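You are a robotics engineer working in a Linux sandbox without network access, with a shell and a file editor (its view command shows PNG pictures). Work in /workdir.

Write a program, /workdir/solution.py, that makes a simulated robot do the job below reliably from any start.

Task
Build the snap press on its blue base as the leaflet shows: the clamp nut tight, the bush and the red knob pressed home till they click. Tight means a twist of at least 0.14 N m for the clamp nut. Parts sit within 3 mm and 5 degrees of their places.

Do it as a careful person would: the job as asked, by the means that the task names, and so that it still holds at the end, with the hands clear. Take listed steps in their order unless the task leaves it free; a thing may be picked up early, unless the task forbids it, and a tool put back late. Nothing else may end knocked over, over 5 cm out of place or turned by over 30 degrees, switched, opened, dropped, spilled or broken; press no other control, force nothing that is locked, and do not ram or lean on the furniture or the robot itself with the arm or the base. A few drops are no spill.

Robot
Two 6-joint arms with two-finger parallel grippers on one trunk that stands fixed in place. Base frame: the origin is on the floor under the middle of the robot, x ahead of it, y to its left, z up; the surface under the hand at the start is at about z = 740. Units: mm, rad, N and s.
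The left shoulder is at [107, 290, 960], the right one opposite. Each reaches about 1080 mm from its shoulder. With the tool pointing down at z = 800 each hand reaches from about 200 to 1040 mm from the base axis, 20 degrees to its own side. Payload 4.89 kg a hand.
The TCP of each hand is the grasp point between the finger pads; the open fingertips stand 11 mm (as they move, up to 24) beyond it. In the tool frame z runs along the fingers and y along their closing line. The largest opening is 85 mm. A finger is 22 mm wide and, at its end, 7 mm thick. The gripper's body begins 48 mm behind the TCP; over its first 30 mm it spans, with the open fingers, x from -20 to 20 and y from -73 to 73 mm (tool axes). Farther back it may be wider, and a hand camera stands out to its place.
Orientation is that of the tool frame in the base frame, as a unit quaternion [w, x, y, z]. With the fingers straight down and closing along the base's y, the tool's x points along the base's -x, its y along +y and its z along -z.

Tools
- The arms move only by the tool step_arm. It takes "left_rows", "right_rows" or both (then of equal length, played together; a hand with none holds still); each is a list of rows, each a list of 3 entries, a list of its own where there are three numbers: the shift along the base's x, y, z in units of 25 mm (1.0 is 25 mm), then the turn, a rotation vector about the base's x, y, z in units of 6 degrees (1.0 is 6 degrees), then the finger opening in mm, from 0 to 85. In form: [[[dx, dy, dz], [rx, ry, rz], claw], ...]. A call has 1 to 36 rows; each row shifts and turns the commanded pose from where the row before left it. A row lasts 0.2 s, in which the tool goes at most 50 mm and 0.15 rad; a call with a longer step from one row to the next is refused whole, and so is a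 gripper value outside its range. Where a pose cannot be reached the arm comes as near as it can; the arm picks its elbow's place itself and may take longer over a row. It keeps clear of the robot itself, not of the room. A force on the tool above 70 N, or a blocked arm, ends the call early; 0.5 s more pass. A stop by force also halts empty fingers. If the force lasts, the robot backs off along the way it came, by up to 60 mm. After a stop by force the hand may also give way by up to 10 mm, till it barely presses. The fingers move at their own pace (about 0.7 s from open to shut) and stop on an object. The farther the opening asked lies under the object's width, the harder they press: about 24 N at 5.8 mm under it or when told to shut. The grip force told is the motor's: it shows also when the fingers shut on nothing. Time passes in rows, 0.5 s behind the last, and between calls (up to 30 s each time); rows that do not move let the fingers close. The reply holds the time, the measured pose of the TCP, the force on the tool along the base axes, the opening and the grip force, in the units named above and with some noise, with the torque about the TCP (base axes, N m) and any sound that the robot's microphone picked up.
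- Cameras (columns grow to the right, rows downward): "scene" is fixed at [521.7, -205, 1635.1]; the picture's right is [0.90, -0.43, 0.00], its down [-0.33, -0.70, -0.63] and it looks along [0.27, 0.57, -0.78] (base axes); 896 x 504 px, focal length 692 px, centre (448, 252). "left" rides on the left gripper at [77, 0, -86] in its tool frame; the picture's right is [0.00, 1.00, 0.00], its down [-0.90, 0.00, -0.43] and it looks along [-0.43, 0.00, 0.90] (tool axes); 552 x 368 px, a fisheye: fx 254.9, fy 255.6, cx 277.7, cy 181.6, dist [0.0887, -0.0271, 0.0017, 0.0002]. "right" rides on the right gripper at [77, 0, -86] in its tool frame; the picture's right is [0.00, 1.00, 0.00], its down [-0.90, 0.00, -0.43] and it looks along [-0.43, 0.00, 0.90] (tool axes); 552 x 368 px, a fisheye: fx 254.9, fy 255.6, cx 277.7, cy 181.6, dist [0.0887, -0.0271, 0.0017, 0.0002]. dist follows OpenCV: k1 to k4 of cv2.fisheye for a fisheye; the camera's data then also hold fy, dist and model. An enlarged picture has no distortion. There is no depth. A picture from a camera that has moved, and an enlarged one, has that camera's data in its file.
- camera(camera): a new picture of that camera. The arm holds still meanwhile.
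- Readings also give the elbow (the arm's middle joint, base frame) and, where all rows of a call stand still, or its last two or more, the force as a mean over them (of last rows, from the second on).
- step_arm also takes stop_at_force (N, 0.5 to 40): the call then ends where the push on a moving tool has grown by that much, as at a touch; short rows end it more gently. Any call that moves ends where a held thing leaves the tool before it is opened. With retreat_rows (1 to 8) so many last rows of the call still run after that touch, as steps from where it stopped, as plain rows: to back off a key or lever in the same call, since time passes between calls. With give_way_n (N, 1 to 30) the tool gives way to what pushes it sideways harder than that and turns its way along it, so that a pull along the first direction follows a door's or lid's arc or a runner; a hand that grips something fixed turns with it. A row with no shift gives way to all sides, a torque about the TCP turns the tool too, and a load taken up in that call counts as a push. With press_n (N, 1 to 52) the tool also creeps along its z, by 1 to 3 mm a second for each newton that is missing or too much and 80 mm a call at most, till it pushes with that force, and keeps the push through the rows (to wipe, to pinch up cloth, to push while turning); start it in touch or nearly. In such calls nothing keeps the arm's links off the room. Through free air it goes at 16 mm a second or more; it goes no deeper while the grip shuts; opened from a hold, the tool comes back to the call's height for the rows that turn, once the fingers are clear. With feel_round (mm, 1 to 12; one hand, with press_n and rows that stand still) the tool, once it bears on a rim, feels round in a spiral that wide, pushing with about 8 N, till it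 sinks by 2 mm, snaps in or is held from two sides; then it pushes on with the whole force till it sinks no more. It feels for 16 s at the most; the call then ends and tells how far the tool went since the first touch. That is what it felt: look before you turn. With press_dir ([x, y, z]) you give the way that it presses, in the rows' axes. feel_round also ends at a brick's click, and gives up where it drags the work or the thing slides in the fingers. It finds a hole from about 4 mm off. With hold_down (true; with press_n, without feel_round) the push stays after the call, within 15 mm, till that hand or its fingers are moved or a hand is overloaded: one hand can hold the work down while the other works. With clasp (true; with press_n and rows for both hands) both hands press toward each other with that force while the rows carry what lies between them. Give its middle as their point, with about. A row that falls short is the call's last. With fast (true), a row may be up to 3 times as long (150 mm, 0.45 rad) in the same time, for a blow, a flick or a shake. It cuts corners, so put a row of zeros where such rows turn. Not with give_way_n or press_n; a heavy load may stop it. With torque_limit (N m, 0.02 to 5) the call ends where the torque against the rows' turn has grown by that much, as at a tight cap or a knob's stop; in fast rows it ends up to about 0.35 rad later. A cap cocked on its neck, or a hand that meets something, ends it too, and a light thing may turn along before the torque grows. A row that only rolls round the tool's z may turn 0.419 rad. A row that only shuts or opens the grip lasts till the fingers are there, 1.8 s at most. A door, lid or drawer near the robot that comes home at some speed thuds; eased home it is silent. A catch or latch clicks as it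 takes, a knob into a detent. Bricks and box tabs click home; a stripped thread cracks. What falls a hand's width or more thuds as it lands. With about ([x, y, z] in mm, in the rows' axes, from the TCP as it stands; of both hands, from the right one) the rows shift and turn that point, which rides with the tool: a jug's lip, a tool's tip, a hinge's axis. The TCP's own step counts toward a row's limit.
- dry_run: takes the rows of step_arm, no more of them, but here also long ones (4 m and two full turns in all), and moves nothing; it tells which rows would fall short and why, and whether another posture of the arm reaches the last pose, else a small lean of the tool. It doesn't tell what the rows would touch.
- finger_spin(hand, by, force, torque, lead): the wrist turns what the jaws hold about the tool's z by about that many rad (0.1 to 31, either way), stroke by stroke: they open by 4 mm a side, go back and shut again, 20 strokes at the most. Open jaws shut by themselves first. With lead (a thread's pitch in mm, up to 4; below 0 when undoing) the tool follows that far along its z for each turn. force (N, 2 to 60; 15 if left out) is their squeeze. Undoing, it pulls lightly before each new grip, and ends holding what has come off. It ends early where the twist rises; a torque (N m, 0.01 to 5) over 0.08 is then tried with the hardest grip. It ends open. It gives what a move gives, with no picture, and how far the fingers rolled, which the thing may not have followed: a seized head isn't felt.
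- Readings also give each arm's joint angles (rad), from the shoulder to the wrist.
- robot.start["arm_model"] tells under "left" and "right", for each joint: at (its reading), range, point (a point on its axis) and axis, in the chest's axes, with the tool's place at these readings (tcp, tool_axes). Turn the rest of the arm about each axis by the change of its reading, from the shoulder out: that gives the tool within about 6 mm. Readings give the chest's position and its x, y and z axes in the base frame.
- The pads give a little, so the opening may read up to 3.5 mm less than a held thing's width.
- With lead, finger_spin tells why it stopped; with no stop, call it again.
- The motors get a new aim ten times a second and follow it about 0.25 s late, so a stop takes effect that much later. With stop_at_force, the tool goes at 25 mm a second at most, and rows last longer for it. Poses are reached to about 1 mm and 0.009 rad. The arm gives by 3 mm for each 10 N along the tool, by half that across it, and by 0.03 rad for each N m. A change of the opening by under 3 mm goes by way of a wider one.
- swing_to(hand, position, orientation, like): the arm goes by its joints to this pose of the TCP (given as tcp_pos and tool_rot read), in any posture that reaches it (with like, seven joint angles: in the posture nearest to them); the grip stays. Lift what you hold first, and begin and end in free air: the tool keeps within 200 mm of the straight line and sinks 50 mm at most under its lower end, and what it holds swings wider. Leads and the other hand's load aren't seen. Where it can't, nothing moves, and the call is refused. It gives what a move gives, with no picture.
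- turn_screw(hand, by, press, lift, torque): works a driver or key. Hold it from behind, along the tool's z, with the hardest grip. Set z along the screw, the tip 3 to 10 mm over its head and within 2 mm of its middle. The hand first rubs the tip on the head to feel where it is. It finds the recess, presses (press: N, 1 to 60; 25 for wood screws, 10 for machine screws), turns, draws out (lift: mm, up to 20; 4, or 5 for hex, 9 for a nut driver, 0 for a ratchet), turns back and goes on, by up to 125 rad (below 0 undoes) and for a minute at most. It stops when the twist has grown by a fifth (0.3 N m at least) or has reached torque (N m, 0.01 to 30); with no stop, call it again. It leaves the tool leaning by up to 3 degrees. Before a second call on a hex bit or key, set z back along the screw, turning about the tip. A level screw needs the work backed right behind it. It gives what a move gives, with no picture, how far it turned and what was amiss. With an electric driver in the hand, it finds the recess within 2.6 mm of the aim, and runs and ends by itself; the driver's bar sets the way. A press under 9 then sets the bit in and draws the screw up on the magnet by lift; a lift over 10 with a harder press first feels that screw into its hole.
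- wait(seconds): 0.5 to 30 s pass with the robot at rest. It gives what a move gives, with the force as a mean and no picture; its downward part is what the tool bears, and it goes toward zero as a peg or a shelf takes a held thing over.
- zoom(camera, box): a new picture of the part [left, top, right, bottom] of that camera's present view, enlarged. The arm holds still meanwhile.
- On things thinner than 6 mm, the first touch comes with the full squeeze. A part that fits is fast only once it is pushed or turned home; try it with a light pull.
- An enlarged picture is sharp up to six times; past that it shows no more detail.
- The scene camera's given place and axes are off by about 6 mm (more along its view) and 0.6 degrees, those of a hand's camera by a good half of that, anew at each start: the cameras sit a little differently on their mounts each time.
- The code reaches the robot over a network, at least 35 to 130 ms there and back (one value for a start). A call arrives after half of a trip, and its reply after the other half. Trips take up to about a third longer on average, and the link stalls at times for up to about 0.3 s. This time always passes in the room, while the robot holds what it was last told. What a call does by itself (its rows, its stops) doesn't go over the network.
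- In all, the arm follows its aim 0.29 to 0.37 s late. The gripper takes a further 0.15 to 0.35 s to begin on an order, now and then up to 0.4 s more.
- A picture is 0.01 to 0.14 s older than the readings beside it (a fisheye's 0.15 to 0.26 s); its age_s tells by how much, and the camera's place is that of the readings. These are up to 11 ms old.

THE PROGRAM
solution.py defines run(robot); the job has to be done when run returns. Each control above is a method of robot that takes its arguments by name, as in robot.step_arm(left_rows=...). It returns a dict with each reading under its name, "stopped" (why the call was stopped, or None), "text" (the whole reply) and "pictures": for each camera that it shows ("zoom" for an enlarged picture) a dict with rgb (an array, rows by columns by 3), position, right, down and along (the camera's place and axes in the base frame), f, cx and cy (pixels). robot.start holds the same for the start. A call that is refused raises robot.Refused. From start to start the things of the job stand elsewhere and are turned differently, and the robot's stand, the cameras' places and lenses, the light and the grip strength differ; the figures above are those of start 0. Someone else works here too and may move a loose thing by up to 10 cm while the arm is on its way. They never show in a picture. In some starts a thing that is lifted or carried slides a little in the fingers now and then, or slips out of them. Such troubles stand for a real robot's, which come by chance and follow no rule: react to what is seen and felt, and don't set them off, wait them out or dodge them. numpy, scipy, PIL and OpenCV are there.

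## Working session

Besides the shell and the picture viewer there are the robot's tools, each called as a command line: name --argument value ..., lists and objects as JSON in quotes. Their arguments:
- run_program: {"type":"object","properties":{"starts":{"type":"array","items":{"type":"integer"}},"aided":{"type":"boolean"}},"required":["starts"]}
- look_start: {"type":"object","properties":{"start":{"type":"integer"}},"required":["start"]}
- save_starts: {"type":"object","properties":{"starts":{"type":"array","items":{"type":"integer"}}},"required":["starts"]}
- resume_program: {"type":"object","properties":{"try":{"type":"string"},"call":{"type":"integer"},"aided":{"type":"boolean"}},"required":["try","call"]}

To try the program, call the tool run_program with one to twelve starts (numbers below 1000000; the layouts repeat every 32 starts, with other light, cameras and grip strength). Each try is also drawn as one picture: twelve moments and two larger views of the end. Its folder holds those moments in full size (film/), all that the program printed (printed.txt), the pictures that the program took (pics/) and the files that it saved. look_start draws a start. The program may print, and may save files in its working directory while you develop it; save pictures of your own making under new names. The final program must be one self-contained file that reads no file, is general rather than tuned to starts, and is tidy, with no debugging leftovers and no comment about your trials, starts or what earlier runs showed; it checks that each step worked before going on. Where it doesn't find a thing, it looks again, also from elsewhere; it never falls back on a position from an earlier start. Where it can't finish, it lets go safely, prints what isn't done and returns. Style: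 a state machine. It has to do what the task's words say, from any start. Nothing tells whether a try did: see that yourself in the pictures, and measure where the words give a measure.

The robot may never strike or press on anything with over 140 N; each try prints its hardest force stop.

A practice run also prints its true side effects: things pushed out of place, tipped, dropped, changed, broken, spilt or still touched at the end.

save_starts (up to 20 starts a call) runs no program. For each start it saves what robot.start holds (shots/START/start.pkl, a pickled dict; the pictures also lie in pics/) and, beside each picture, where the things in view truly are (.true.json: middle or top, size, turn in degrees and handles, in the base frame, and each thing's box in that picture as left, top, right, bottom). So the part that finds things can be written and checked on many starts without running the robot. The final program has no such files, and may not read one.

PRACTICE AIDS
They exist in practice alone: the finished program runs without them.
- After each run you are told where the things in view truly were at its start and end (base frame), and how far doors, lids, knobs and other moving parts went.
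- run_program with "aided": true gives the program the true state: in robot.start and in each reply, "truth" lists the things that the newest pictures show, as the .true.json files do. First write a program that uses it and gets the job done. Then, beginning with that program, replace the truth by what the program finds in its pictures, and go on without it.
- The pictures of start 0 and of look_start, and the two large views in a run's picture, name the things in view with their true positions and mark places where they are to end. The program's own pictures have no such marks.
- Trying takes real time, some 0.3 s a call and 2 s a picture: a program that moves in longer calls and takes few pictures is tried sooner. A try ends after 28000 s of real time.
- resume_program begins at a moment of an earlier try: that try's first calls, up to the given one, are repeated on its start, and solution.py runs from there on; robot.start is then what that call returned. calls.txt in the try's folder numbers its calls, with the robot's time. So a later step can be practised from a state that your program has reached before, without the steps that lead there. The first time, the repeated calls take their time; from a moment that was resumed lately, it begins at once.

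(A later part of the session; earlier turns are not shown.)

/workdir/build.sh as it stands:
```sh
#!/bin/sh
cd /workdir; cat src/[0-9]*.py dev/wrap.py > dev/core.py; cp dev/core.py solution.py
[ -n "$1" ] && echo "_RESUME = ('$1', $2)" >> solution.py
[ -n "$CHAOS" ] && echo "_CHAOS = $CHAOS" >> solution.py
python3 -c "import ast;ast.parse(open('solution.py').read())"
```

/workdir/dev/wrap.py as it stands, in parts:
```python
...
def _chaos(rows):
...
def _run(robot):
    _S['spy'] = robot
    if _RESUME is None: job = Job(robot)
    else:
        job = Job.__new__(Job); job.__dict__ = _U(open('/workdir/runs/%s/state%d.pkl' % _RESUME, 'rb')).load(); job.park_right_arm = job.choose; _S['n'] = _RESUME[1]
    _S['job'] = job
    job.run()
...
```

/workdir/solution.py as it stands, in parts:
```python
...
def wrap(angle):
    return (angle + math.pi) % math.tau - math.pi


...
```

```bash
cd /workdir && cat src/90_job.py dev/wrap.py
```

```text
# --------------------------------------------------------------------------- the job

NUT_PITCH, NUT_SNUG, NUT_TIGHT = 1.25, 0.2, 0.3  # mm, N m, N m
PUSHES = (5, 6, 8, 11, 16, 24)
PECKS = [(0, 0)] * 4 + [(r * math.cos(a), r * math.sin(a)) for r in (0.9, 1.7) for a in circle(5) * 2 + r]
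TRIES_EACH_STEP = 16
SURVEY = [(-150, -140), (70, -140), (70, 150), (-150, 140)]
WIDER_SURVEY = [(0, 0), (-120, 0), (110, 0), (0, 200), (0, -200), (-300, 150), (-300, -100), (-100, -330), (120, -330)]


@dataclass
class Step:
    """One of the leaflet's steps. Heights are those of the part over its seat."""
    shape: Shape
    onto: Shape
    seat: tuple       # in the frame of what it goes onto
    clear: float      # the height from which it is let down
    caught: float     # the height under which it is guided, and may be let go
    lean: float       # degrees that the tool may lean
    pecks: int = 0    # light tries before the hand feels round for the way in
    clicks: int = 0   # snap fits that hold once the step is done
    aside: float = 2.6  # how far off the seat's axis the part may be seen


HEAD_FOOT = PLATE_TOP + SPACER.height
STEPS = [
    Step(DIE, BASE, (*PIN_AT, PLATE_TOP), clear=PIN_TOP - PLATE_TOP, caught=3, lean=50, pecks=1),
    Step(SPACER, BASE, (*COLUMN_AT, PLATE_TOP), clear=STUD_TOP - PLATE_TOP, caught=30, lean=50, pecks=1),
    Step(HEAD, BASE, (COLUMN_AT[0] - SQUARE_AT[0], 0, HEAD_FOOT), clear=STUD_TOP - HEAD_FOOT, caught=4, lean=40),
    Step(NUT, BASE, (*COLUMN_AT, HEAD_FOOT + HEAD.height), clear=13.5, caught=9.8, lean=40, pecks=1),
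    Step(BUSH, HEAD, (*BORE_AT, HEAD.height - FLANGE_FOOT), clear=FLANGE_FOOT, caught=12, lean=30, pecks=2, clicks=1),
    Step(SPRING, BUSH, (0, 0, BUSH.height), clear=0, caught=2.5, lean=50, pecks=len(PECKS), clicks=1, aside=1.9),
    Step(RAM, BUSH, (0, 0, BUSH.height + SPRING.height - COLLAR_FOOT), clear=COLLAR_FOOT, caught=25, lean=60,
         pecks=3, clicks=1),
    Step(KNOB, RAM, (0, 0, COLLAR_TOP), clear=RAM.height - COLLAR_TOP, caught=9, lean=40, pecks=len(PECKS), clicks=2)]


class GiveUp(Exception):
    """The job cannot be finished."""


class Job:
    """The state machine: each state is a method that returns the next one."""

    def __init__(self, robot):
        self.robot = robot
        self.room = Room()
        self.arm = Arm(robot, self.room)
        self.eye = Eye(robot, self.arm, self.room)
        self.mapped = False
        self.done = 0          # steps finished
        self.tries = 0         # setbacks and detours since the job last got further than before
        self.furthest = 0
        self.wanted = None     # the part to be moved next
        self.last_seen = None
        self.move = None
        self.on_press = False  # the step's part was left over its seat and is still to be checked
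        self.nut_tight = False

    @property
    def step(self):
        return STEPS[self.done]

    def seat(self, step):
        things = self.room.things
        return frame(point(things[step.onto], step.seat), things[BASE if step.onto is BASE else HEAD][:3, :3])

    def run(self):
        state = self.park_right_arm
        while state:
            trace("==", state.__name__, self.wanted)
            try:
                state = state()
            except (Setback, self.robot.Refused) as trouble:
                print(f"setback: {trouble}")
                trace("SETBACK", trouble)
                self.tries += 1
                gave_up = state in (self.give_up, self.withdraw)
                state = (self.withdraw if state == self.give_up else None) if gave_up else self.recover
                if self.tries > TRIES_EACH_STEP and not gave_up:
                    state = self.give_up
            except GiveUp as trouble:
                print(f"giving up: {trouble}")
                state = self.give_up
        for step in STEPS[self.done:]:
            print(f"not done: the {step.shape.name}")
        if self.done == len(STEPS):
            print("the press is built")

    # ---- getting to know the room

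    def park_right_arm(self):
        shift = (np.array([400, -300, 1120]) - self.arm.reply["right_tcp_pos"]) / 25 / 14
        self.arm.note(self.robot.step_arm(right_rows=[[list(shift), [0, 0, 0], WIDE]] * 14))
        return self.map_room

    def map_room(self):
        self.eye.overviews = []
        aside = 45 * ((self.tries + 1) % 3 - 1)
        for ahead in (450, 680 + aside):
            self.arm.go(frame([ahead, 290 - abs(aside), 1090], tool_axes(aside * DEG / 3)), still=2)
            self.eye.overviews.append(self.eye.wide())
        self.eye.map_bounds()
        self.eye.find_base()
        self.eye.calibrate()
        return self.survey

    def survey(self):
        for offset in SURVEY:
            if self.eye.look_at(self.room.things[BASE][:3, 3] + (*offset, 0), 290, yaw=0):
                self.eye.overviews.append(self.eye.scan())
        self.eye.map_bounds()
        trace(self.room.front, self.room.walls[0][0][0], self.room.walls[1][0][0], self.room.walls[1][1][0], self.room.things[BASE])
        self.mapped, self.tries = True, 0
        return self.choose

    # ---- fetching a part

    def choose(self):
        """Takes up the step's part, unless another one lies in its way on the base."""
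        if self.done == len(STEPS):
            return self.withdraw
        if self.tries > TRIES_EACH_STEP:
            raise GiveUp(f"the {self.step.shape.name} took too many tries")
        base, in_the_way = inverse(self.room.things[BASE]), []
        for shape, pose in self.room.things.items():
            x, y, z = point(base @ pose, shape.middle)
            if shape not in (*self.room.fixed, self.step.shape, BLOCK) and abs(x) < 85 and abs(y) < 45:
                in_the_way += [shape] * bool(HEAD not in self.room.fixed or z > HEAD_FOOT)
        self.wanted = (in_the_way + [self.step.shape])[0]
        return self.approach if self.wanted in self.room.things else self.search

    def search(self):
        middle = self.room.things[BASE][:3, 3]
        places = [middle + (*offset, 0) for offset in SURVEY + WIDER_SURVEY]
        if self.last_seen is not None:
            last = np.array([*self.last_seen[:2], self.room.table])
            places = [last] + sorted(places, key=lambda place: length(place - last))
        if self.wanted is RAM and BLOCK in self.room.things:
            places.insert(0, point(self.room.things[BLOCK], (*RAM_AT[:2], 40)))
        for yaw in (0, -1.6, 1.6):
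            for place in places:
                if self.eye.look_at(place, 290, yaw):
                    self.eye.scan()
                    if yaw and self.wanted not in self.room.things:
                        self.eye.hunt(self.wanted)
                if self.wanted in self.room.things:
                    return self.choose
        raise GiveUp(f"the {self.wanted.name} is nowhere to be seen")

    def plan(self):
        """The best move for the wanted part: to its seat or else to the table, with ever tighter grips."""
        shape, step = self.wanted, self.step
        ways = [(PLAY, False), (LEAST_PLAY, False)] + [(LEAST_PLAY, True)] * (shape not in (HEAD, RAM))
        for play, endwise in ways:
            planner, move = Planner(self.room, shape, self.arm, play, endwise), None
            if shape is step.shape and not endwise:
                move = planner.to(alike(shape, self.seat(step)), step.clear + 12, step.lean * DEG, True)
            move = move or planner.to_table()
            if move:
                trace("plan", move.shape, play, endwise, "pick", move.tool, "goal", move.goal, move.to_seat, "place", move.goal @ inverse(move.in_hand))
                return move
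        return None

    def make_room(self):
        """Takes up the nearest neighbour of a part that the fingers cannot get at."""
        room, shape = self.room, self.wanted
        self.tries += 1
        body = apply(room.things[shape], shape.points)
        gaps = {other: room.gaps(body, 0, {other: pose}) for other, pose in room.without(shape).items()
                if other not in (*room.fixed, BLOCK)}
        for self.wanted in sorted(gaps, key=gaps.get):
            if gaps[self.wanted] < 40 and self.tries <= TRIES_EACH_STEP and self.plan():
                return self.approach
        raise Setback(f"there is no room to grip the {shape.name}")

    def approach(self):
        """Goes over the part and looks again from there, till the view bears the plan out."""
        arm, eye, shape = self.arm, self.eye, self.wanted
        arm.opening = WIDE
        self.move = self.plan()
        for _ in range(4):
            self.last_seen = point(self.room.things[shape], shape.middle)
            hovers = self.move and moved(self.move.tool, np.outer([45, 60, 80, 105, 135], Z))
            if not (self.move and eye.visit(hovers)) and not eye.look_at(self.last_seen, 200):
                raise Setback(f"the {shape.name} cannot be reached")
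            if not eye.confirm(shape):
                eye.forget(shape)
            eye.scan()
            if shape not in self.room.things:
                self.tries += 1
                return self.choose
            self.move = self.plan()
            if self.move is None:
                return self.make_room
            turn = length(rotvec(self.move.tool[:3, :3] @ arm.command[:3, :3].T))
            if turn < 0.3 and length((self.move.tool - arm.command)[:2, 3]) < 15:
                return self.pick
        raise Setback(f"the {shape.name} is not where it seemed")

    def pick(self):
        arm, move, shape = self.arm, self.move, self.wanted
        arm.width, arm.opening = move.width, move.width + move.play
        over = arm.command[2, 3] - move.tool[2, 3]
        arm.go(moved(move.tool, over * Z))
        arm.settle(moved(move.tool, max(over - 10, 35) * Z), counted=(1, 1, 0))
        if arm.lower_to(move.tool[2, 3], force=4, pace=4) and arm.pose[2, 3] > move.tool[2, 3] + 2:
            raise Setback(f"something is in the way of the fingers at the {shape.name}")
        arm.settle(move.tool)
        arm.set_fingers(0)
        if not arm.gripping:
            raise Setback(f"the fingers missed the {shape.name}")
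        aside = point(inverse(arm.pose), move.tool[:3, 3]) * (1, 0, 1)
        arm.held, arm.in_hand = shape, moved(move.in_hand, aside)
        del self.room.things[shape]
        arm.lift_clear()
        return self.fit if move.to_seat else self.set_down

    # ---- bringing it to its place

    def tool_for(self, goal):
        """The tool pose that brings the held part to a goal; a round part need not turn about its axis."""
        part = self.arm.part
        if self.arm.held.is_round:
            swing = np.cross(part[:3, 2], goal[:3, 2])
            goal = frame(goal[:3, 3], rotation(unit(swing) * angle_between(part[:3, 2], goal[:3, 2])) @ part[:3, :3])
        return goal @ inverse(self.arm.in_hand)

    def release(self):
        arm, shape = self.arm, self.arm.held
        self.room.things[shape] = arm.part
        self.last_seen = point(arm.part, shape.middle)
        arm.let_go(arm.width + PLAY)
        arm.rise(45)

    def set_down(self):
        arm, goal, shape = self.arm, self.move.goal, self.arm.held
        arm.travel(moved(goal, 25 * Z) @ inverse(arm.in_hand), still=1)
        self.eye.check_hold()
        tool = self.tool_for(goal)
        if not self.room.allows(tool, np.vstack(hand_balls(arm.width))):
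            tool = moved(arm.command, -25 * Z)
        arm.go(moved(tool, 12 * Z))
        arm.lower_to(tool[2, 3] - 4, pace=1.5)
        self.release()
        self.tries += 1
        if self.eye.look_at(self.last_seen, 220):
            self.eye.forget(shape)
            self.eye.scan()
        return self.choose

    def fit(self):
        """Lines the part up over its seat and lets it down; where it catches, tries round about."""
        arm, step, goal = self.arm, self.step, self.move.goal
        up, mouth = goal[:3, 2], (*SQUARE_AT, 0) if step.shape is HEAD else (0, 0, 0)
        arm.travel(moved(goal, (step.clear + 12) * up) @ inverse(arm.in_hand), still=1)
        self.on_press = True
        trim, start = np.zeros(3), step.clear + 5  # trim offsets the joints' friction on the way down
        for attempt, peck in enumerate(PECKS[:step.pecks + 4]):
            self.eye.check_hold()
            tool, at = moved(self.tool_for(goal), (*peck, 0)), point(arm.in_hand, mouth)
            ends = moved(tool, np.outer([0, step.clear + 12], up))
            if not self.room.allows(ends, hand_balls(arm.width)[1]).all():
                raise Setback(f"the {step.shape.name} has swung too far in the fingers")
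            for height in (start,) if attempt else (start + 3, start):
                arm.go(moved(tool, height * up + trim), still=1)
                if not attempt:
                    trim -= 0.8 * np.cross(up, np.cross(point(arm.pose, at) - point(tool, at), up))
            arm.go(moved(tool, (start - 1.5) * up + trim))
            arm.probe(-(start + 1.5) * up, force=5, pace=2)
            miss = np.cross(up, np.cross(point(arm.pose, at) - point(tool, at), up))
            trim -= 0.8 * miss
            trace("lowered", self.height(), miss)
            if self.height() > step.caught and attempt >= step.pecks:
                arm.feel_down(8, 3 + attempt - step.pecks)
                trace("felt", self.height(), point(arm.part, mouth) - point(goal, mouth))
            if self.height() <= step.caught and (step.clear or length(miss) < 0.7 or attempt > 2):
                self.release()
                return self.check
            start = max(self.height(), 0) + 6
            arm.go(moved(arm.command, 8 * up), still=1)
        raise Setback(f"the {step.shape.name} does not go in")

    def height(self):
        return self.arm.part[2, 3] - self.move.goal[2, 3]

    # ---- making it fast, and checking it

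    def examine(self, step, heights=(0,)):
        """Measures a step's part on the press; gives its height over its seat, or None if it is not in line."""
        seat = self.seat(step)
        self.arm.opening = WIDE
        rating, pose = self.eye.measure(step.shape, seat, heights)
        if rating < RECOGNISED:
            self.eye.forget(step.shape)
            return None
        self.room.things[step.shape] = pose
        *aside, height = point(inverse(seat), pose[:3, 3])
        in_line = math.hypot(*aside) < step.aside and angle_between(pose[:3, 2], seat[:3, 2]) < 4.5 * DEG
        return height if in_line else None

    def check(self):
        step = self.step
        height = self.examine(step, np.arange(-18 * (step.shape is RAM), step.caught + 3, 1.5))
        if height is not None and height < step.caught + 3:
            if step.shape is NUT and not (self.nut_tight and height < 2.5):
                return self.tighten
            if self.arm.clicks < step.clicks:
                return self.press_home
            if abs(height) < 3.3:
                return self.accept
        self.on_press = False
        raise Setback(f"the {step.shape.name} is not on its seat")

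    def accept(self):
        self.room.fixed.add(self.step.shape)
        if self.step.shape is NUT:
            rating, pose = self.eye.measure(HEAD, self.room.things[HEAD])
            if rating > RECOGNISED:
                self.room.things[HEAD] = pose
        self.done, self.last_seen, self.on_press = self.done + 1, None, False
        if self.done > self.furthest:
            self.furthest, self.tries = self.done, 0
        return self.choose

    def stand_over(self, place, opening):
        """Brings the upright tool's fingertips to a place over the press."""
        arm = self.arm
        arm.opening = opening
        tools = np.array([frame(place + fingertip(opening) * Z, tool_axes(yaw)) for yaw in (0, 1, -1, 2, -2)])
        tool = tools[np.argmax(self.room.allows(tools, hand_balls(opening)[1], spare=5))]
        arm.travel(tool)
        arm.settle(tool, counted=(1, 1, 0))
        return tool

    def spin_nut(self, by, torque):
        """Turns the nut on; tells whether the twist rose to the torque."""
        self.arm.note(self.robot.finger_spin(hand="left", by=by, force=15, torque=torque, lead=NUT_PITCH))
        self.arm.command = self.arm.pose
        return "rose to the torque" in self.arm.reply["text"]

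    def tighten(self):
        arm, self.nut_tight = self.arm, False
        foot = np.array([*self.seat(self.step)[:2, 3], self.room.things[NUT][2, 3]])
        tool = self.stand_over(foot + (NUT.height + 14) * Z, NUT.width + PLAY)
        grip = frame(foot + (3.5 + fingertip(NUT.width)) * Z, tool[:3, :3])
        if arm.lower_to(grip[2, 3], force=4, pace=3):
            raise Setback("the fingers do not get round the clamp nut")
        arm.settle(grip)
        if not any(self.spin_nut(16, NUT_SNUG) for _ in range(3)):
            raise Setback("the clamp nut does not tighten")
        self.spin_nut(1.5, NUT_TIGHT)
        self.nut_tight, self.tries = True, self.tries + 1
        arm.rise(45)
        return self.check

    def press_home(self):
        """Pushes on the topmost part, gently at first, till all snap fits under it have clicked."""
        arm, step = self.arm, self.step
        top = point(self.room.things[step.shape], step.shape.height * Z)
        tool = self.stand_over(top + 12 * Z, 0)
        for force in PUSHES:
            arm.probe(-(step.caught + 25) * Z, force=force, pace=1.5)
            arm.go(tool)
            if arm.clicks >= step.clicks:
                return self.check
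        raise Setback(f"the {step.shape.name} does not click home")

    # ---- when something has gone wrong

    def free_hand(self):
        """Opens an empty hand and lifts it; a part that it has lost is to be looked for below."""
        arm = self.arm
        if arm.held:
            self.last_seen = point(arm.part, arm.held.middle)
        arm.let_go(min(max(arm.gap, arm.opening) + PLAY / 2, WIDE))
        arm.rise(45)

    def put_aside(self):
        """Plans where the held part can be set down; tells whether there is such a place."""
        arm = self.arm
        self.on_press = False
        arm.lift_clear()
        self.eye.check_hold()
        self.move = Planner(self.room, arm.held, arm).to_table()
        return self.move is not None

    def recover(self):
        arm = self.arm
        if not self.mapped:
            return self.map_room
        if arm.held and arm.gripping:
            if not self.put_aside():
                raise GiveUp(f"there is no place for the {arm.held.name}")
            return self.set_down
        if arm.held and arm.still_pinches():
            return self.follow_slip
        self.free_hand()
        return self.check if self.on_press else self.review

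    def follow_slip(self):
        """The part hangs by a thinner place: it is set back if it is over its old spot, else carried on."""
        arm, move = self.arm, self.move
        arm.width = arm.gap
        if length((arm.pose - move.tool)[:2, 3]) > 10:
            self.eye.check_hold(spread=26)
            return self.fit if move.to_seat else self.set_down
        arm.lower_to(move.tool[2, 3], pace=2)
        self.free_hand()
        return self.choose

    def review(self):
        """Takes back the last step if its part has been knocked off its seat."""
        if self.done and STEPS[self.done - 1].shape in (DIE, SPRING, RAM):
            last = STEPS[self.done - 1]
            height = self.examine(last)
            if height is None or abs(height) > 3.3:
                self.room.fixed.discard(last.shape)
                self.done -= 1
                return self.review
        return self.choose

    def give_up(self):
        """Leaves whatever is held on the table."""
        arm = self.arm
        if arm.held and arm.gripping and self.put_aside():
            self.set_down()
        return self.withdraw

    def withdraw(self):
        arm = self.arm
        if arm.held and arm.gripping:
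            arm.lower_to(self.room.table)
        self.free_hand()
        arm.opening = WIDE
        if self.mapped:
            arm.travel(frame([self.room.things[BASE][0, 3] - 180, 280, 1060], tool_axes(0)))
        return None


def run(robot):
    Job(robot).run()

# ---- dev wrapper
import pickle as _pk, time as _time, traceback as _tb, zlib as _zl
np.set_printoptions(suppress=True, precision=2, linewidth=200)
def _fmt(a):
    if isinstance(a, Shape): return a.name
    if isinstance(a, np.ndarray) and a.shape == (4, 4):
        return '<%.1f %.1f %.1f t%.1f y%.0f>' % (*a[:3, 3], angle_between(a[:3, 2], Z) / DEG, heading(a[:3, 0]) / DEG)
    if isinstance(a, (float, np.floating)): return '%.2f' % a
    return str(a)
_S = {'n': 0, 't': 0, 'truth': {}}
def trace(*a): print('[%d %.0fs]' % (_S['n'], _S['t']), *map(_fmt, a), flush=True, file=_S.get('out'))
class _Spy:
    def __init__(s, robot): s.r = robot; s.start = robot.start; s.Refused = robot.Refused; s.log = [('start', {}, robot.start)]
    def __getattr__(s, name):
        f = getattr(s.r, name)
        def call(**k):
            if _CHAOS and name == 'step_arm' and 'left_rows' in k and len(k) == 1: _chaos(k['left_rows'])
            r = f(**k); s.log.append((name, k, r)); _S['n'] += 1; _S['t'] = r.get('time_s', _S['t'])
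            for t in r.get('truth', []): _S['truth'][t['name']] = t
            ex = [l for l in r.get('text', '').split('\n') if not l.startswith(('left_', 'right_', 'time_s', 'chest', 'left joints', 'right joints'))]
            if name not in ('camera', 'zoom') and ex:
                trace('   ', name, r.get('left_tcp_pos'), 'F', r.get('left_force'), 'gap', r.get('left_finger_gap'), [e.replace('the commanded pose', 'cmd').replace('the force on the tool changed by as much as was asked', 'TOUCH').split('; cmd')[0][:170] for e in ex])
            return r
        return call
_SH = {s.name: s for s in (BASE, *LOOSE)}
class _P(_pk.Pickler):
    def persistent_id(s, o): return ('cls', o.__name__) if isinstance(o, type) and globals().get(o.__name__) is o and o.__module__ == Job.__module__ else o.name if isinstance(o, Shape) else 'robot' if isinstance(o, _Spy) else 'view' if isinstance(o, View) and o is not _S['job'].eye.lens else None
class _U(_pk.Unpickler):
    def persistent_load(s, n): return globals()[n[1]] if isinstance(n, tuple) else _S['spy'] if n == 'robot' else None if n == 'view' else _SH[n]
_choose = Job.choose
def choose(self):
    _S['job'] = self
    if _S.get('out'):
        with open('state%d.pkl' % _S['n'], 'wb') as f: _P(f).dump({k: v for k, v in self.__dict__.items() if not callable(v) or isinstance(v, _Spy)})
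    return _choose(self)
Job.choose = choose
_RESUME = None
_CHAOS = None
def _chaos(rows):
    import inspect
    job = _S.get('job'); arm = job and job.arm
    if not (arm and arm.held and len(rows) >= 6) or 'travel' not in [f.function for f in inspect.stack()[:6]]: return
    rng = _S.setdefault('rng', np.random.default_rng(int(abs(sum(job.robot.start['left_tcp_pos'])) * 10) + _CHAOS.get('seed', 0)))
    done = _S.setdefault('dropped', [])
    if arm.held.name in done or not job.move.to_seat or rng.random() > _CHAOS.get(arm.held.name.split()[-1], _CHAOS['all']): return
    done.append(arm.held.name); k = int(rng.integers(int(len(rows) * 0.4), len(rows) - 1))
    for row in rows[k:]: row[2] = arm.gap + 8
    trace('CHAOS', arm.held, k, len(rows)); print('chaos', arm.held.name)
def _run(robot):
    _S['spy'] = robot
    if _RESUME is None: job = Job(robot)
    else:
        job = Job.__new__(Job); job.__dict__ = _U(open('/workdir/runs/%s/state%d.pkl' % _RESUME, 'rb')).load(); job.park_right_arm = job.choose; _S['n'] = _RESUME[1]
    _S['job'] = job
    job.run()
def run(robot):
    spy = _Spy(robot); t = _time.time()
    if type(robot).__name__ != 'Fake': _S['out'] = open('trace.txt', 'w')
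    try: _run(spy)
    except Exception: print(_tb.format_exc()[-900:])
    finally:
        trace('TRUTH', [(t['name'].split()[-1], t['centre'], t['tilt']) for t in _S['truth'].values() if t['name'] in _SH])
        print('real', round(_time.time() - t), 'cpu', round(_time.process_time()))
        if type(robot).__name__ != 'Fake':
            for _, _, r in spy.log:
                for p in r.get('pictures', {}).values():
                    if not isinstance(p['rgb'], bytes): p['rgb'] = cv2.imencode('.png', p['rgb'])[1].tobytes()
            _pk.dump(spy.log, open('log.pkl', 'wb'))
```

```bash
cd /workdir && cat dev/sum.sh && dev/sum.sh 029_start21 | cut -c1-260 | head -40; grep -v "step_arm" runs/029_start21/trace.txt | cut -c1-220 | head -50
```

```text
#!/bin/sh
# compact view of a trace
for d in "$@"; do echo "#### $d"; grep -E "SETBACK|heard|gone|lowered|felt|TRUTH|== (recover|search|set_down|press_home|review|give_up)" /workdir/runs/$d/trace.txt | sed -E 's/step_arm \[[^]]*\] F \[[^]]*\]//; s/stopped in row [0-9]+ \(left hand\)://; s/ +/ /g' | cut -c1-330; done
#### 029_start21
[98 0s] == search column spacer
[172 356s] lowered 0.05 [ 0.14 0.56 -0. ]
[200 406s] lowered 23.56 [-0.19 1.44 0. ]
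[201 412s] felt 11.47 [ 0.45 -0.17 14.89]
[206 418s] lowered 11.13 [ 0.34 0.18 -0. ]
[207 438s] felt -2.08 [-0.16 2.02 -1.89]
[234 487s] lowered 7.50 [ 0.12 -0.03 -0. ]
[281 742s] == set_down guide bush
[303 780s] == set_down guide bush
[326 817s] == set_down guide bush
[327 820s] SETBACK the guide bush left the fingers
[327 820s] == recover guide bush
[330 823s] == review guide bush
[330 823s] == search guide bush
[350 854s] == set_down guide bush
[376 890s] == set_down guide bush
[406 944s] lowered 20.32 [-0.33 0.53 -0.01]
[411 950s] lowered 20.34 [ 0.27 -1.16 0.03]
[416 955s] lowered 22.35 [ 0.76 0.5 -0.02]
[417 965s] felt 7.10 [-2.97 0.31 7.1 ]
[423 975s] == press_home guide bush
[430 989s] gap 0.00 ['heard: snap', ' TOUCH']
[457 1046s] lowered 0.25 [ 0.33 -0.15 0. ]
[486 1103s] lowered 10.11 [ 0.94 -0.21 0. ]
[515 1161s] gap 43.20 ['heard: snap', ' TOUCH']
[515 1161s] lowered 0.61 [-0.56 0.39 -0.01]
[524 1178s] TRUTH [('die', [627.0, 347.0, 764.0], 0), ('spacer', [627.0, 262.0, 779.0], 0), ('head', [627.0, 305.0, 814.0], 1), ('spring', [628.0, 348.0, 851.0], 1), ('ram', [627.0, 347.0, 839.0], 1), ('nut', [627.0, 262.0, 836.0], 0), ('bush', [627.0, 347.0, 
[98 0s] == choose column spacer
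[98 0s] == search column spacer
[101 203s] identify black [655.8  284.38 752.6 ] 902.05 column spacer <651.3 249.3 758.1 t90.0 y-105> 0.11
[104 206s] identify black [653.15 223.98 752.6 ] 665.24 column spacer <648.2 240.0 740.6 t0.0 y-0> 0.11
[107 210s] identify black [610.04 324.16 752.6 ] 2445.18 column spacer <609.4 306.5 756.6 t0.0 y0> 0.27
[108 210s] identify black [650.72 443.9  752.6 ] 694.06 column spacer <645.3 428.2 740.6 t0.0 y0> 0.02
[111 216s] identify black [593.57 251.93 752.6 ] 594.18 column spacer <588.6 272.7 774.1 t90.0 y98> 0.29
[114 221s] identify black [742.09 239.58 752.6 ] 1249.34 column spacer <742.2 261.5 758.1 t90.0 y83> 0.36
[117 225s] identify black [657.22 363.82 752.6 ] 2005.52 column spacer <643.2 334.2 756.6 t0.0 y0> 0.30
[118 225s] identify black [581.11 303.43 752.6 ] 357.76 column spacer None 0.00
[121 231s] identify black [749.62 321.47 752.6 ] 294.21 column spacer <728.6 315.5 740.6 t0.0 y0> 0.20
[124 237s] identify black [574.64 195.65 752.6 ] 2346.94 column spacer <574.3 203.2 740.6 t0.0 y0> 0.21
[125 237s] identify black [628.99 389.4  752.6 ] 305.88 column spacer <606.3 405.1 758.1 t90.0 y149> 0.02
[130 245s] identify black [620.29 390.01 752.6 ] 336.38 column spacer <629.3 392.6 758.1 t90.0 y-144> 0.01
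[131 245s] identify black [647.24 180.26 752.6 ] 325.30 column spacer <632.8 176.5 758.1 t90.0 y4> 0.17
[136 257s] identify black [176.91 129.54 752.6 ] 4078.61 column spacer <174.0 141.4 740.6 t0.0 y-0> 0.20
[137 257s] identify black [155.42 423.24 752.6 ] 3793.09 column spacer <151.4 429.2 758.1 t90.0 y52> 0.13
[144 275s] identify black [595.53 212.79 752.6 ] 1179.94 column spacer <600.0 234.8 756.6 t0.0 y-0> 0.40
[146 275s] hunt black [595.65 212.78 752.6 ] 1182.63 column spacer <627.1 262.2 819.1 t26.5 y149> 0.78
[150 305s] measure column spacer <627.2 262.6 819.2 t26.6 y149> 0.88 off [0.06 0.39 0.11]
[150 305s] == choose column spacer
[150 305s] == approach column spacer
[150 305s] plan column spacer 14.00 False pick <609.6 268.0 860.3 t163.4 y163> goal <626.8 262.0 756.6 t0.1 y-0> True place <628.9 262.0 801.6 t169.9 y180>
[152 316s] confirm column spacer <627.3 262.5 819.0 t26.7 y149> 0.92 [ 0.08 -0.04 -0.12]
[153 316s] plan column spacer 14.00 False pick <609.7 267.9 860.2 t163.3 y163> goal <626.8 262.0 756.6 t0.1 y-0> True place <628.9 262.0 801.6 t169.9 y180>
[153 316s] == pick column spacer
[165 339s] == fit column spacer
[167 342s] in hand column spacer <624.4 263.3 854.4 t0.2 y0> 0.80 level/closing/up [0.   0.06 0.44] swing 0.00 [0.8  0.8  0.77 0.77 0.77 0.72 0.72 0.72]
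[172 356s] lowered 0.05 [ 0.14  0.56 -0.  ]
[174 359s] == check column spacer
[178 366s] measure column spacer <626.6 262.3 756.3 t0.1 y90> 0.84 off [-0.18  0.32 -0.25]
[178 366s] == accept column spacer
[178 366s] == choose column spacer
[178 366s] == approach press head
[178 366s] plan press head 14.00 False pick <726.4 352.4 766.9 t180.0 y88> goal <627.0 304.5 802.6 t0.1 y90> True place <627.0 288.5 829.0 t179.9 y-90>
[180 372s] confirm press head <725.3 336.9 740.4 t0.0 y-92> 0.83 [-0.54  0.43 -0.17]
[181 372s] plan press head 14.00 False pick <725.9 352.8 766.8 t180.0 y88> goal <627.0 304.5 802.6 t0.1 y90> True place <627.0 288.5 829.0 t179.9 y-90>
[181 372s] == pick press head
[194 391s] == fit press head
[196 399s] in hand press head <626.8 303.9 851.2 t3.6 y90> 0.66 level/closing/up [-0.   -0.05 -1.07] swing 3.61 [0.41 0.42 0.36 0.66 0.66 0.38 0.65 0.64]
[200 406s] lowered 23.56 [-0.19  1.44  0.  ]
[201 412s] felt 11.47 [ 0.45 -0.17 14.89]
[203 413s] in hand press head <626.2 303.0 819.3 t13.4 y90> 0.64 level/closing/up [ 1.94 -0.04 -0.06] swing 8.81 [0.26 0.2  0.21 0.53 0.54 0.15 0.63 0.64]
[206 418s] lowered 11.13 [ 0.34  0.18 -0.  ]
[207 438s] felt -2.08 [-0.16  2.02 -1.89]
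[209 441s] == check press head
[213 448s] measure press head <626.8 304.4 801.4 t0.9 y90> 0.71 off [-0.19 -0.07 -1.17]
[213 448s] == accept press head
[213 448s] == choose press head
[213 448s] == approach clamp nut
```

```bash
cd /workdir && CHAOS="{'all':0.3,'head':1,'seed':1}" ./build.sh && tail -3 solution.py
```

```text
                    if not isinstance(p['rgb'], bytes): p['rgb'] = cv2.imencode('.png', p['rgb'])[1].tobytes()
            _pk.dump(spy.log, open('log.pkl', 'wb'))
_CHAOS = {'all':0.3,'head':1,'seed':1}
```

```bash
cd /workdir && python3 - <<'EOF'
import re
s=open('dev/wrap.py').read()
s=s.replace("            if _CHAOS and name == 'step_arm' and 'left_rows' in k and len(k) == 1: _chaos(k['left_rows'])\n","")
a=s.index("_CHAOS = None"); b=s.index("def _run(robot):")
s=s[:a]+s[b:]
open('dev/wrap.py','w').write(s)
t=open('build.sh').read()
t=''.join(l for l in t.splitlines(True) if 'CHAOS' not in l)
open('build.sh','w').write(t)
EOF
./build.sh && grep -c -i chaos solution.py; tail -2 solution.py; cat build.sh
```

```text
0
                    if not isinstance(p['rgb'], bytes): p['rgb'] = cv2.imencode('.png', p['rgb'])[1].tobytes()
            _pk.dump(spy.log, open('log.pkl', 'wb'))
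#!/bin/sh
cd /workdir; cat src/[0-9]*.py dev/wrap.py > dev/core.py; cp dev/core.py solution.py
[ -n "$1" ] && echo "_RESUME = ('$1', $2)" >> solution.py
python3 -c "import ast;ast.parse(open('solution.py').read())"
```

run_program --starts '[16,32,33,34,35,36,37,38]' --aided true

```text
start 16: the program ran to its end; ended at 867 s after 358 calls; force stops 0; side effects: none; picture: runs/030_start16/film.png
truly, at the start (base frame, mm): lower die middle [761.0, 201.0, 748.0], turned -126.0 degrees; column spacer middle [796.0, 285.0, 763.0], turned 50.0 degrees; press head middle [646.0, 423.0, 753.0], turned -142.0 degrees; return spring middle [811.0, 538.0, 755.0], turned 165.0 degrees; press ram middle [885.0, 578.0, 795.0], turned -76.0 degrees; clamp nut middle [938.0, 247.0, 748.0], turned 14.0 degrees; guide bush middle [827.0, 464.0, 770.0], turned 134.0 degrees; palm knob middle [621.0, 270.0, 755.0], turned -135.0 degrees; form slice middle [718.0, 47.0, 750.0], turned -97.0 degrees; form slice middle [717.0, -73.0, 750.0], turned -91.0 degrees; column collar middle [707.0, -168.0, 745.0], turned -90.0 degrees; form neck middle [772.0, 132.0, 759.0], turned -90.0 degrees; form slice middle [822.0, 47.0, 750.0], turned -90.0 degrees; form slice middle [828.0, -73.0, 750.0], turned -84.0 degrees
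truly, at the end (base frame, mm): lower die middle [827.0, 447.0, 764.0], turned -52.0 degrees; column spacer middle [827.0, 362.0, 779.0], turned 125.0 degrees; press head middle [827.0, 405.0, 814.0], turned -90.0 degrees; return spring middle [827.0, 448.0, 851.0], turned 120.0 degrees; press ram middle [827.0, 448.0, 839.0], turned -107.0 degrees; clamp nut middle [827.0, 362.0, 836.0], turned 15.0 degrees; guide bush middle [827.0, 447.0, 821.0], turned 150.0 degrees; palm knob middle [828.0, 449.0, 891.0], turned -45.0 degrees; form neck middle [772.0, 132.0, 759.0], turned -90.0 degrees; form slice middle [718.0, 47.0, 750.0], turned -97.0 degrees
the press is built
real 1057 cpu 172

start 32: the program ran to its end; ended at 805 s after 335 calls; force stops 0; side effects: none; picture: runs/030_start32/film.png
truly, at the start (base frame, mm): lower die middle [730.0, 384.0, 748.0], turned -28.0 degrees; column spacer middle [912.0, 224.0, 763.0], turned -171.0 degrees; press head middle [957.0, 95.0, 753.0], turned -86.0 degrees; return spring middle [810.0, 91.0, 755.0], turned -15.0 degrees; press ram middle [807.0, 522.0, 795.0], turned -119.0 degrees; clamp nut middle [680.0, 203.0, 748.0], turned -131.0 degrees; guide bush middle [851.0, 209.0, 754.0], turned -54.0 degrees; palm knob middle [612.0, 199.0, 755.0], turned 105.0 degrees; form slice middle [718.0, -53.0, 750.0], turned -97.0 degrees; form neck middle [772.0, 32.0, 759.0], turned -90.0 degrees; form slice middle [717.0, -173.0, 750.0], turned -91.0 degrees; form slice middle [822.0, -53.0, 750.0], turned -90.0 degrees; column collar middle [707.0, -268.0, 745.0], turned -90.0 degrees; form slice middle [828.0, -173.0, 750.0], turned -84.0 degrees
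truly, at the end (base frame, mm): lower die middle [827.0, 347.0, 764.0], turned -28.0 degrees; column spacer middle [827.0, 262.0, 779.0], turned 174.0 degrees; press head middle [827.0, 305.0, 814.0], turned -90.0 degrees; return spring middle [828.0, 347.0, 851.0], turned 75.0 degrees; press ram middle [827.0, 347.0, 839.0], turned -164.0 degrees; clamp nut middle [827.0, 262.0, 836.0], turned -134.0 degrees; guide bush middle [827.0, 347.0, 821.0], turned -24.0 degrees; palm knob middle [828.0, 348.0, 891.0], turned 166.0 degrees; form neck middle [772.0, 32.0, 759.0], turned -90.0 degrees; ram block middle [828.0, 510.0, 757.0], turned -29.0 degrees
setback: the press head left the fingers
the press is built
real 959 cpu 131

start 33: the program ran to its end; ended at 848 s after 361 calls; force stops 0; side effects: none; picture: runs/030_start33/film.png
truly, at the start (base frame, mm): lower die middle [483.0, 404.0, 748.0], turned 88.0 degrees; column spacer middle [523.0, 340.0, 763.0], turned 39.0 degrees; press head middle [512.0, 211.0, 753.0], turned -66.0 degrees; return spring middle [674.0, 544.0, 755.0], turned -174.0 degrees; press ram middle [734.0, 492.0, 795.0], turned -102.0 degrees; clamp nut middle [610.0, 194.0, 748.0], turned -128.0 degrees; guide bush middle [780.0, 240.0, 754.0], turned -132.0 degrees; palm knob middle [589.0, 417.0, 755.0], turned -20.0 degrees; form neck middle [622.0, 32.0, 759.0], turned -90.0 degrees; form slice middle [568.0, -53.0, 750.0], turned -97.0 degrees; form slice middle [672.0, -53.0, 750.0], turned -90.0 degrees; form slice middle [567.0, -173.0, 750.0], turned -91.0 degrees; neck disc middle [732.0, 32.0, 744.0], turned -90.0 degrees; form slice middle [678.0, -173.0, 750.0], turned -84.0 degrees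; form slice middle [786.0, -53.0, 750.0], turned -83.0 degrees; column collar middle [557.0, -268.0, 745.0], turned -90.0 degrees
truly, at the end (base frame, mm): lower die middle [677.0, 347.0, 764.0], turned 104.0 degrees; column spacer middle [678.0, 262.0, 779.0], turned 72.0 degrees; press head middle [677.0, 305.0, 814.0], turned -90.0 degrees; return spring middle [677.0, 348.0, 851.0], turned -98.0 degrees; press ram middle [677.0, 348.0, 839.0], turned -177.0 degrees; clamp nut middle [677.0, 262.0, 836.0], turned -142.0 degrees; guide bush middle [677.0, 347.0, 821.0], turned -119.0 degrees; palm knob middle [677.0, 349.0, 891.0], turned -5.0 degrees; column collar middle [557.0, -268.0, 745.0], turned -90.0 degrees; form neck middle [622.0, 32.0, 759.0], turned -90.0 degrees; form slice middle [567.0, -173.0, 750.0], turned -91.0 degrees; ram block middle [758.0, 487.0, 757.0], turned -12.0 degrees
setback: the guide bush left the fingers
the press is built
real 991 cpu 119

start 34: the program ran to its end; ended at 748 s after 313 calls; force stops 0; side effects: none; picture: runs/030_start34/film.png
truly, at the start (base frame, mm): lower die middle [624.0, 161.0, 748.0], turned 122.0 degrees; column spacer middle [898.0, 176.0, 763.0], turned -86.0 degrees; press head middle [597.0, 284.0, 753.0], turned 86.0 degrees; return spring middle [676.0, 409.0, 755.0], turned -165.0 degrees; press ram middle [812.0, 507.0, 795.0], turned -83.0 degrees; clamp nut middle [872.0, 364.0, 748.0], turned 138.0 degrees; guide bush middle [658.0, 540.0, 754.0], turned -166.0 degrees; palm knob middle [886.0, 274.0, 755.0], turned 38.0 degrees; form slice middle [668.0, -3.0, 750.0], turned -97.0 degrees; form neck middle [722.0, 82.0, 759.0], turned -90.0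 degrees; form slice middle [667.0, -123.0, 750.0], turned -91.0 degrees; form slice middle [772.0, -3.0, 750.0], turned -90.0 degrees; neck disc middle [832.0, 82.0, 744.0], turned -90.0 degrees; form slice middle [778.0, -123.0, 750.0], turned -84.0 degrees; column collar middle [657.0, -218.0, 745.0], turned -90.0 degrees
truly, at the end (base frame, mm): lower die middle [777.0, 397.0, 764.0], turned 137.0 degrees; column spacer middle [776.0, 312.0, 779.0], turned -11.0 degrees; press head middle [777.0, 355.0, 814.0], turned -90.0 degrees; return spring middle [777.0, 398.0, 851.0], turned -120.0 degrees; press ram middle [777.0, 398.0, 839.0], turned 22.0 degrees; clamp nut middle [777.0, 312.0, 836.0], turned 137.0 degrees; guide bush middle [777.0, 397.0, 821.0], turned 149.0 degrees; palm knob middle [777.0, 399.0, 891.0], turned 129.0 degrees; form neck middle [722.0, 82.0, 759.0], turned -90.0 degrees; form slice middle [668.0, -3.0, 750.0], turned -97.0 degrees; neck disc middle [832.0, 82.0, 744.0], turned -90.0 degrees; ram block middle [837.0, 510.0, 757.0], turned 7.0 degrees
the press is built
real 901 cpu 134

start 35: the program ran to its end; ended at 829 s after 336 calls; force stops 0; side effects: none; picture: runs/030_start35/film.png
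truly, at the start (base frame, mm): lower die middle [556.0, 281.0, 748.0], turned 104.0 degrees; column spacer middle [576.0, 417.0, 763.0], turned -43.0 degrees; press head middle [755.0, 191.0, 753.0], turned -106.0 degrees; return spring middle [618.0, 514.0, 755.0], turned -25.0 degrees; press ram middle [714.0, 517.0, 795.0], turned -62.0 degrees; clamp nut middle [522.0, 193.0, 748.0], turned -9.0 degrees; guide bush middle [626.0, 216.0, 754.0], turned 64.0 degrees; palm knob middle [510.0, 491.0, 755.0], turned 149.0 degrees; form slice middle [568.0, -3.0, 750.0], turned -97.0 degrees; form slice middle [567.0, -123.0, 750.0], turned -91.0 degrees; ram block middle [736.0, 529.0, 757.0], turned 28.0 degrees; form neck middle [622.0, 82.0, 759.0], turned -90.0 degrees; form slice middle [672.0, -3.0, 750.0], turned -90.0 degrees; column collar middle [557.0, -218.0, 745.0], turned -90.0 degrees; form slice middle [678.0, -123.0, 750.0], turned -84.0 degrees
truly, at the end (base frame, mm): lower die middle [677.0, 397.0, 764.0], turned 90.0 degrees; column spacer middle [676.0, 312.0, 779.0], turned -77.0 degrees; press head middle [677.0, 355.0, 814.0], turned -90.0 degrees; return spring middle [677.0, 398.0, 851.0], turned -70.0 degrees; press ram middle [677.0, 398.0, 839.0], turned 3.0 degrees; clamp nut middle [677.0, 312.0, 836.0], turned -13.0 degrees; guide bush middle [677.0, 397.0, 821.0], turned 78.0 degrees; palm knob middle [678.0, 399.0, 891.0], turned 149.0 degrees; form neck middle [622.0, 82.0, 759.0], turned -90.0 degrees; column collar middle [557.0, -218.0, 745.0], turned -90.0 degrees; form slice middle [568.0, -3.0, 750.0], turned -97.0 degrees; form slice middle [567.0, -123.0, 750.0], turned -91.0 degrees; neck disc middle [732.0, 82.0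, 744.0], turned -90.0 degrees
setback: the column spacer left the fingers
the press is built
real 993 cpu 135

start 36: the program ran to its end; ended at 872 s after 366 calls; force stops 0; side effects: none; picture: runs/030_start36/film.png
truly, at the start (base frame, mm): lower die middle [630.0, 172.0, 748.0], turned -143.0 degrees; column spacer middle [504.0, 227.0, 763.0], turned 28.0 degrees; press head middle [394.0, 330.0, 753.0], turned 105.0 degrees; return spring middle [746.0, 360.0, 755.0], turned -30.0 degrees; press ram middle [644.0, 492.0, 795.0], turned -67.0 degrees; clamp nut middle [755.0, 192.0, 748.0], turned -127.0 degrees; guide bush middle [705.0, 427.0, 754.0], turned -69.0 degrees; palm knob middle [495.0, 100.0, 755.0], turned 36.0 degrees; form neck middle [572.0, 32.0, 759.0], turned -90.0 degrees; form slice middle [518.0, -53.0, 750.0], turned -97.0 degrees; neck disc middle [682.0, 32.0, 744.0], turned -90.0 degrees; form slice middle [622.0, -53.0, 750.0], turned -90.0 degrees; form slice middle [736.0, -53.0, 750.0], turned -83.0 degrees; form slice middle [517.0, -173.0, 750.0], turned -91.0 degrees; form slice middle [628.0, -173.0, 750.0], turned -84.0 degrees; form slice middle [735.0, -173.0, 750.0], turned -92.0 degrees
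truly, at the end (base frame, mm): lower die middle [627.0, 347.0, 764.0], turned -143.0 degrees; column spacer middle [627.0, 261.0, 779.0], turned 74.0 degrees; press head middle [627.0, 305.0, 814.0], turned -90.0 degrees; return spring middle [628.0, 348.0, 851.0], turned -30.0 degrees; press ram middle [627.0, 347.0, 839.0], turned -7.0 degrees; clamp nut middle [627.0, 262.0, 836.0], turned -110.0 degrees; guide bush middle [627.0, 347.0, 821.0], turned 169.0 degrees; palm knob middle [627.0, 348.0, 891.0], turned 21.0 degrees; column collar middle [507.0, -268.0, 745.0], turned -90.0 degrees; form slice middle [517.0, -173.0, 750.0], turned -91.0 degrees; form neck middle [572.0, 32.0, 759.0], turned -90.0 degrees; ram block middle [667.0, 502.0, 757.0], turned 23.0 degrees; form foot middle [627.0, -313.0, 762.0], turned -90.0 degrees
the press is built
real 1070 cpu 157

start 37: the program ran to its end; ended at 818 s after 341 calls; force stops 0; side effects: none; picture: runs/030_start37/film.png
truly, at the start (base frame, mm): lower die middle [639.0, 474.0, 748.0], turned -163.0 degrees; column spacer middle [665.0, 288.0, 763.0], turned 2.0 degrees; press head middle [736.0, 412.0, 753.0], turned 175.0 degrees; return spring middle [779.0, 168.0, 755.0], turned 108.0 degrees; press ram middle [865.0, 449.0, 795.0], turned -82.0 degrees; clamp nut middle [643.0, 226.0, 748.0], turned -43.0 degrees; guide bush middle [798.0, 276.0, 770.0], turned 1.0 degrees; palm knob middle [782.0, 512.0, 755.0], turned -132.0 degrees; form slice middle [718.0, -53.0, 750.0], turned -97.0 degrees; form neck middle [772.0, 32.0, 759.0], turned -90.0 degrees; form slice middle [717.0, -173.0, 750.0], turned -91.0 degrees; form slice middle [822.0, -53.0, 750.0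], turned -90.0 degrees; neck disc middle [882.0, 32.0, 744.0], turned -90.0 degrees; column collar middle [707.0, -268.0, 745.0], turned -90.0 degrees; form slice middle [828.0, -173.0, 750.0], turned -84.0 degrees
truly, at the end (base frame, mm): lower die middle [827.0, 347.0, 764.0], turned 138.0 degrees; column spacer middle [827.0, 261.0, 779.0], turned 77.0 degrees; press head middle [827.0, 305.0, 814.0], turned -90.0 degrees; return spring middle [828.0, 348.0, 851.0], turned 78.0 degrees; press ram middle [827.0, 348.0, 839.0], turned -6.0 degrees; clamp nut middle [827.0, 262.0, 836.0], turned -43.0 degrees; guide bush middle [827.0, 347.0, 821.0], turned 60.0 degrees; palm knob middle [828.0, 349.0, 891.0], turned -177.0 degrees; form neck middle [772.0, 32.0, 759.0], turned -90.0 degrees; ram block middle [889.0, 453.0, 757.0], turned 8.0 degrees
the press is built
real 1019 cpu 140

start 38: the program ran to its end; ended at 2919 s after 347 calls; force stops 0; side effects: none; picture: runs/030_start38/film.png
truly, at the start (base frame, mm): lower die middle [648.0, 237.0, 748.0], turned 148.0 degrees; column spacer middle [708.0, 158.0, 763.0], turned 112.0 degrees; press head middle [756.0, 255.0, 753.0], turned 31.0 degrees; return spring middle [456.0, 300.0, 755.0], turned -143.0 degrees; press ram middle [604.0, 529.0, 795.0], turned -55.0 degrees; clamp nut middle [565.0, 332.0, 748.0], turned -41.0 degrees; guide bush middle [581.0, 220.0, 754.0], turned -8.0 degrees; palm knob middle [745.0, 497.0, 755.0], turned 142.0 degrees; ram block middle [624.0, 544.0, 757.0], turned 35.0 degrees; form slice middle [568.0, -3.0, 750.0], turned -97.0 degrees; form neck middle [622.0, 82.0, 759.0], turned -90.0 degrees; form slice middle [567.0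, -123.0, 750.0], turned -91.0 degrees; form slice middle [672.0, -3.0, 750.0], turned -90.0 degrees; form slice middle [678.0, -123.0, 750.0], turned -84.0 degrees
truly, at the end (base frame, mm): lower die middle [677.0, 397.0, 764.0], turned 134.0 degrees; column spacer middle [677.0, 312.0, 779.0], turned -163.0 degrees; press head middle [779.0, 313.0, 759.0], turned 42.0 degrees; return spring middle [456.0, 300.0, 755.0], turned -143.0 degrees; press ram middle [604.0, 529.0, 795.0], turned -55.0 degrees; clamp nut middle [565.0, 332.0, 748.0], turned -41.0 degrees; guide bush middle [581.0, 220.0, 754.0], turned -8.0 degrees; palm knob middle [745.0, 497.0, 755.0], turned 142.0 degrees; form neck middle [622.0, 82.0, 759.0], turned -90.0 degrees; column collar middle [557.0, -218.0, 745.0], turned -90.0 degrees; ram block middle [624.0, 544.0, 757.0], turned 35.0 degrees; form slice middle [568.0, -3.0, 750.0], turned -97.0 degrees; neck disc middle [732.0, 82.0, 744.0], turned -90.0 degrees; form slice middle [567.0, -123.0, 750.0], turned -91.0 degrees
setback: the press head left the fingers
giving up: the press head is nowhere to be seen
not done: the press head
not done: the clamp nut
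not done: the guide bush
not done: the return spring
not done: the press ram
not done: the palm knob
real 15240 cpu 12827
```

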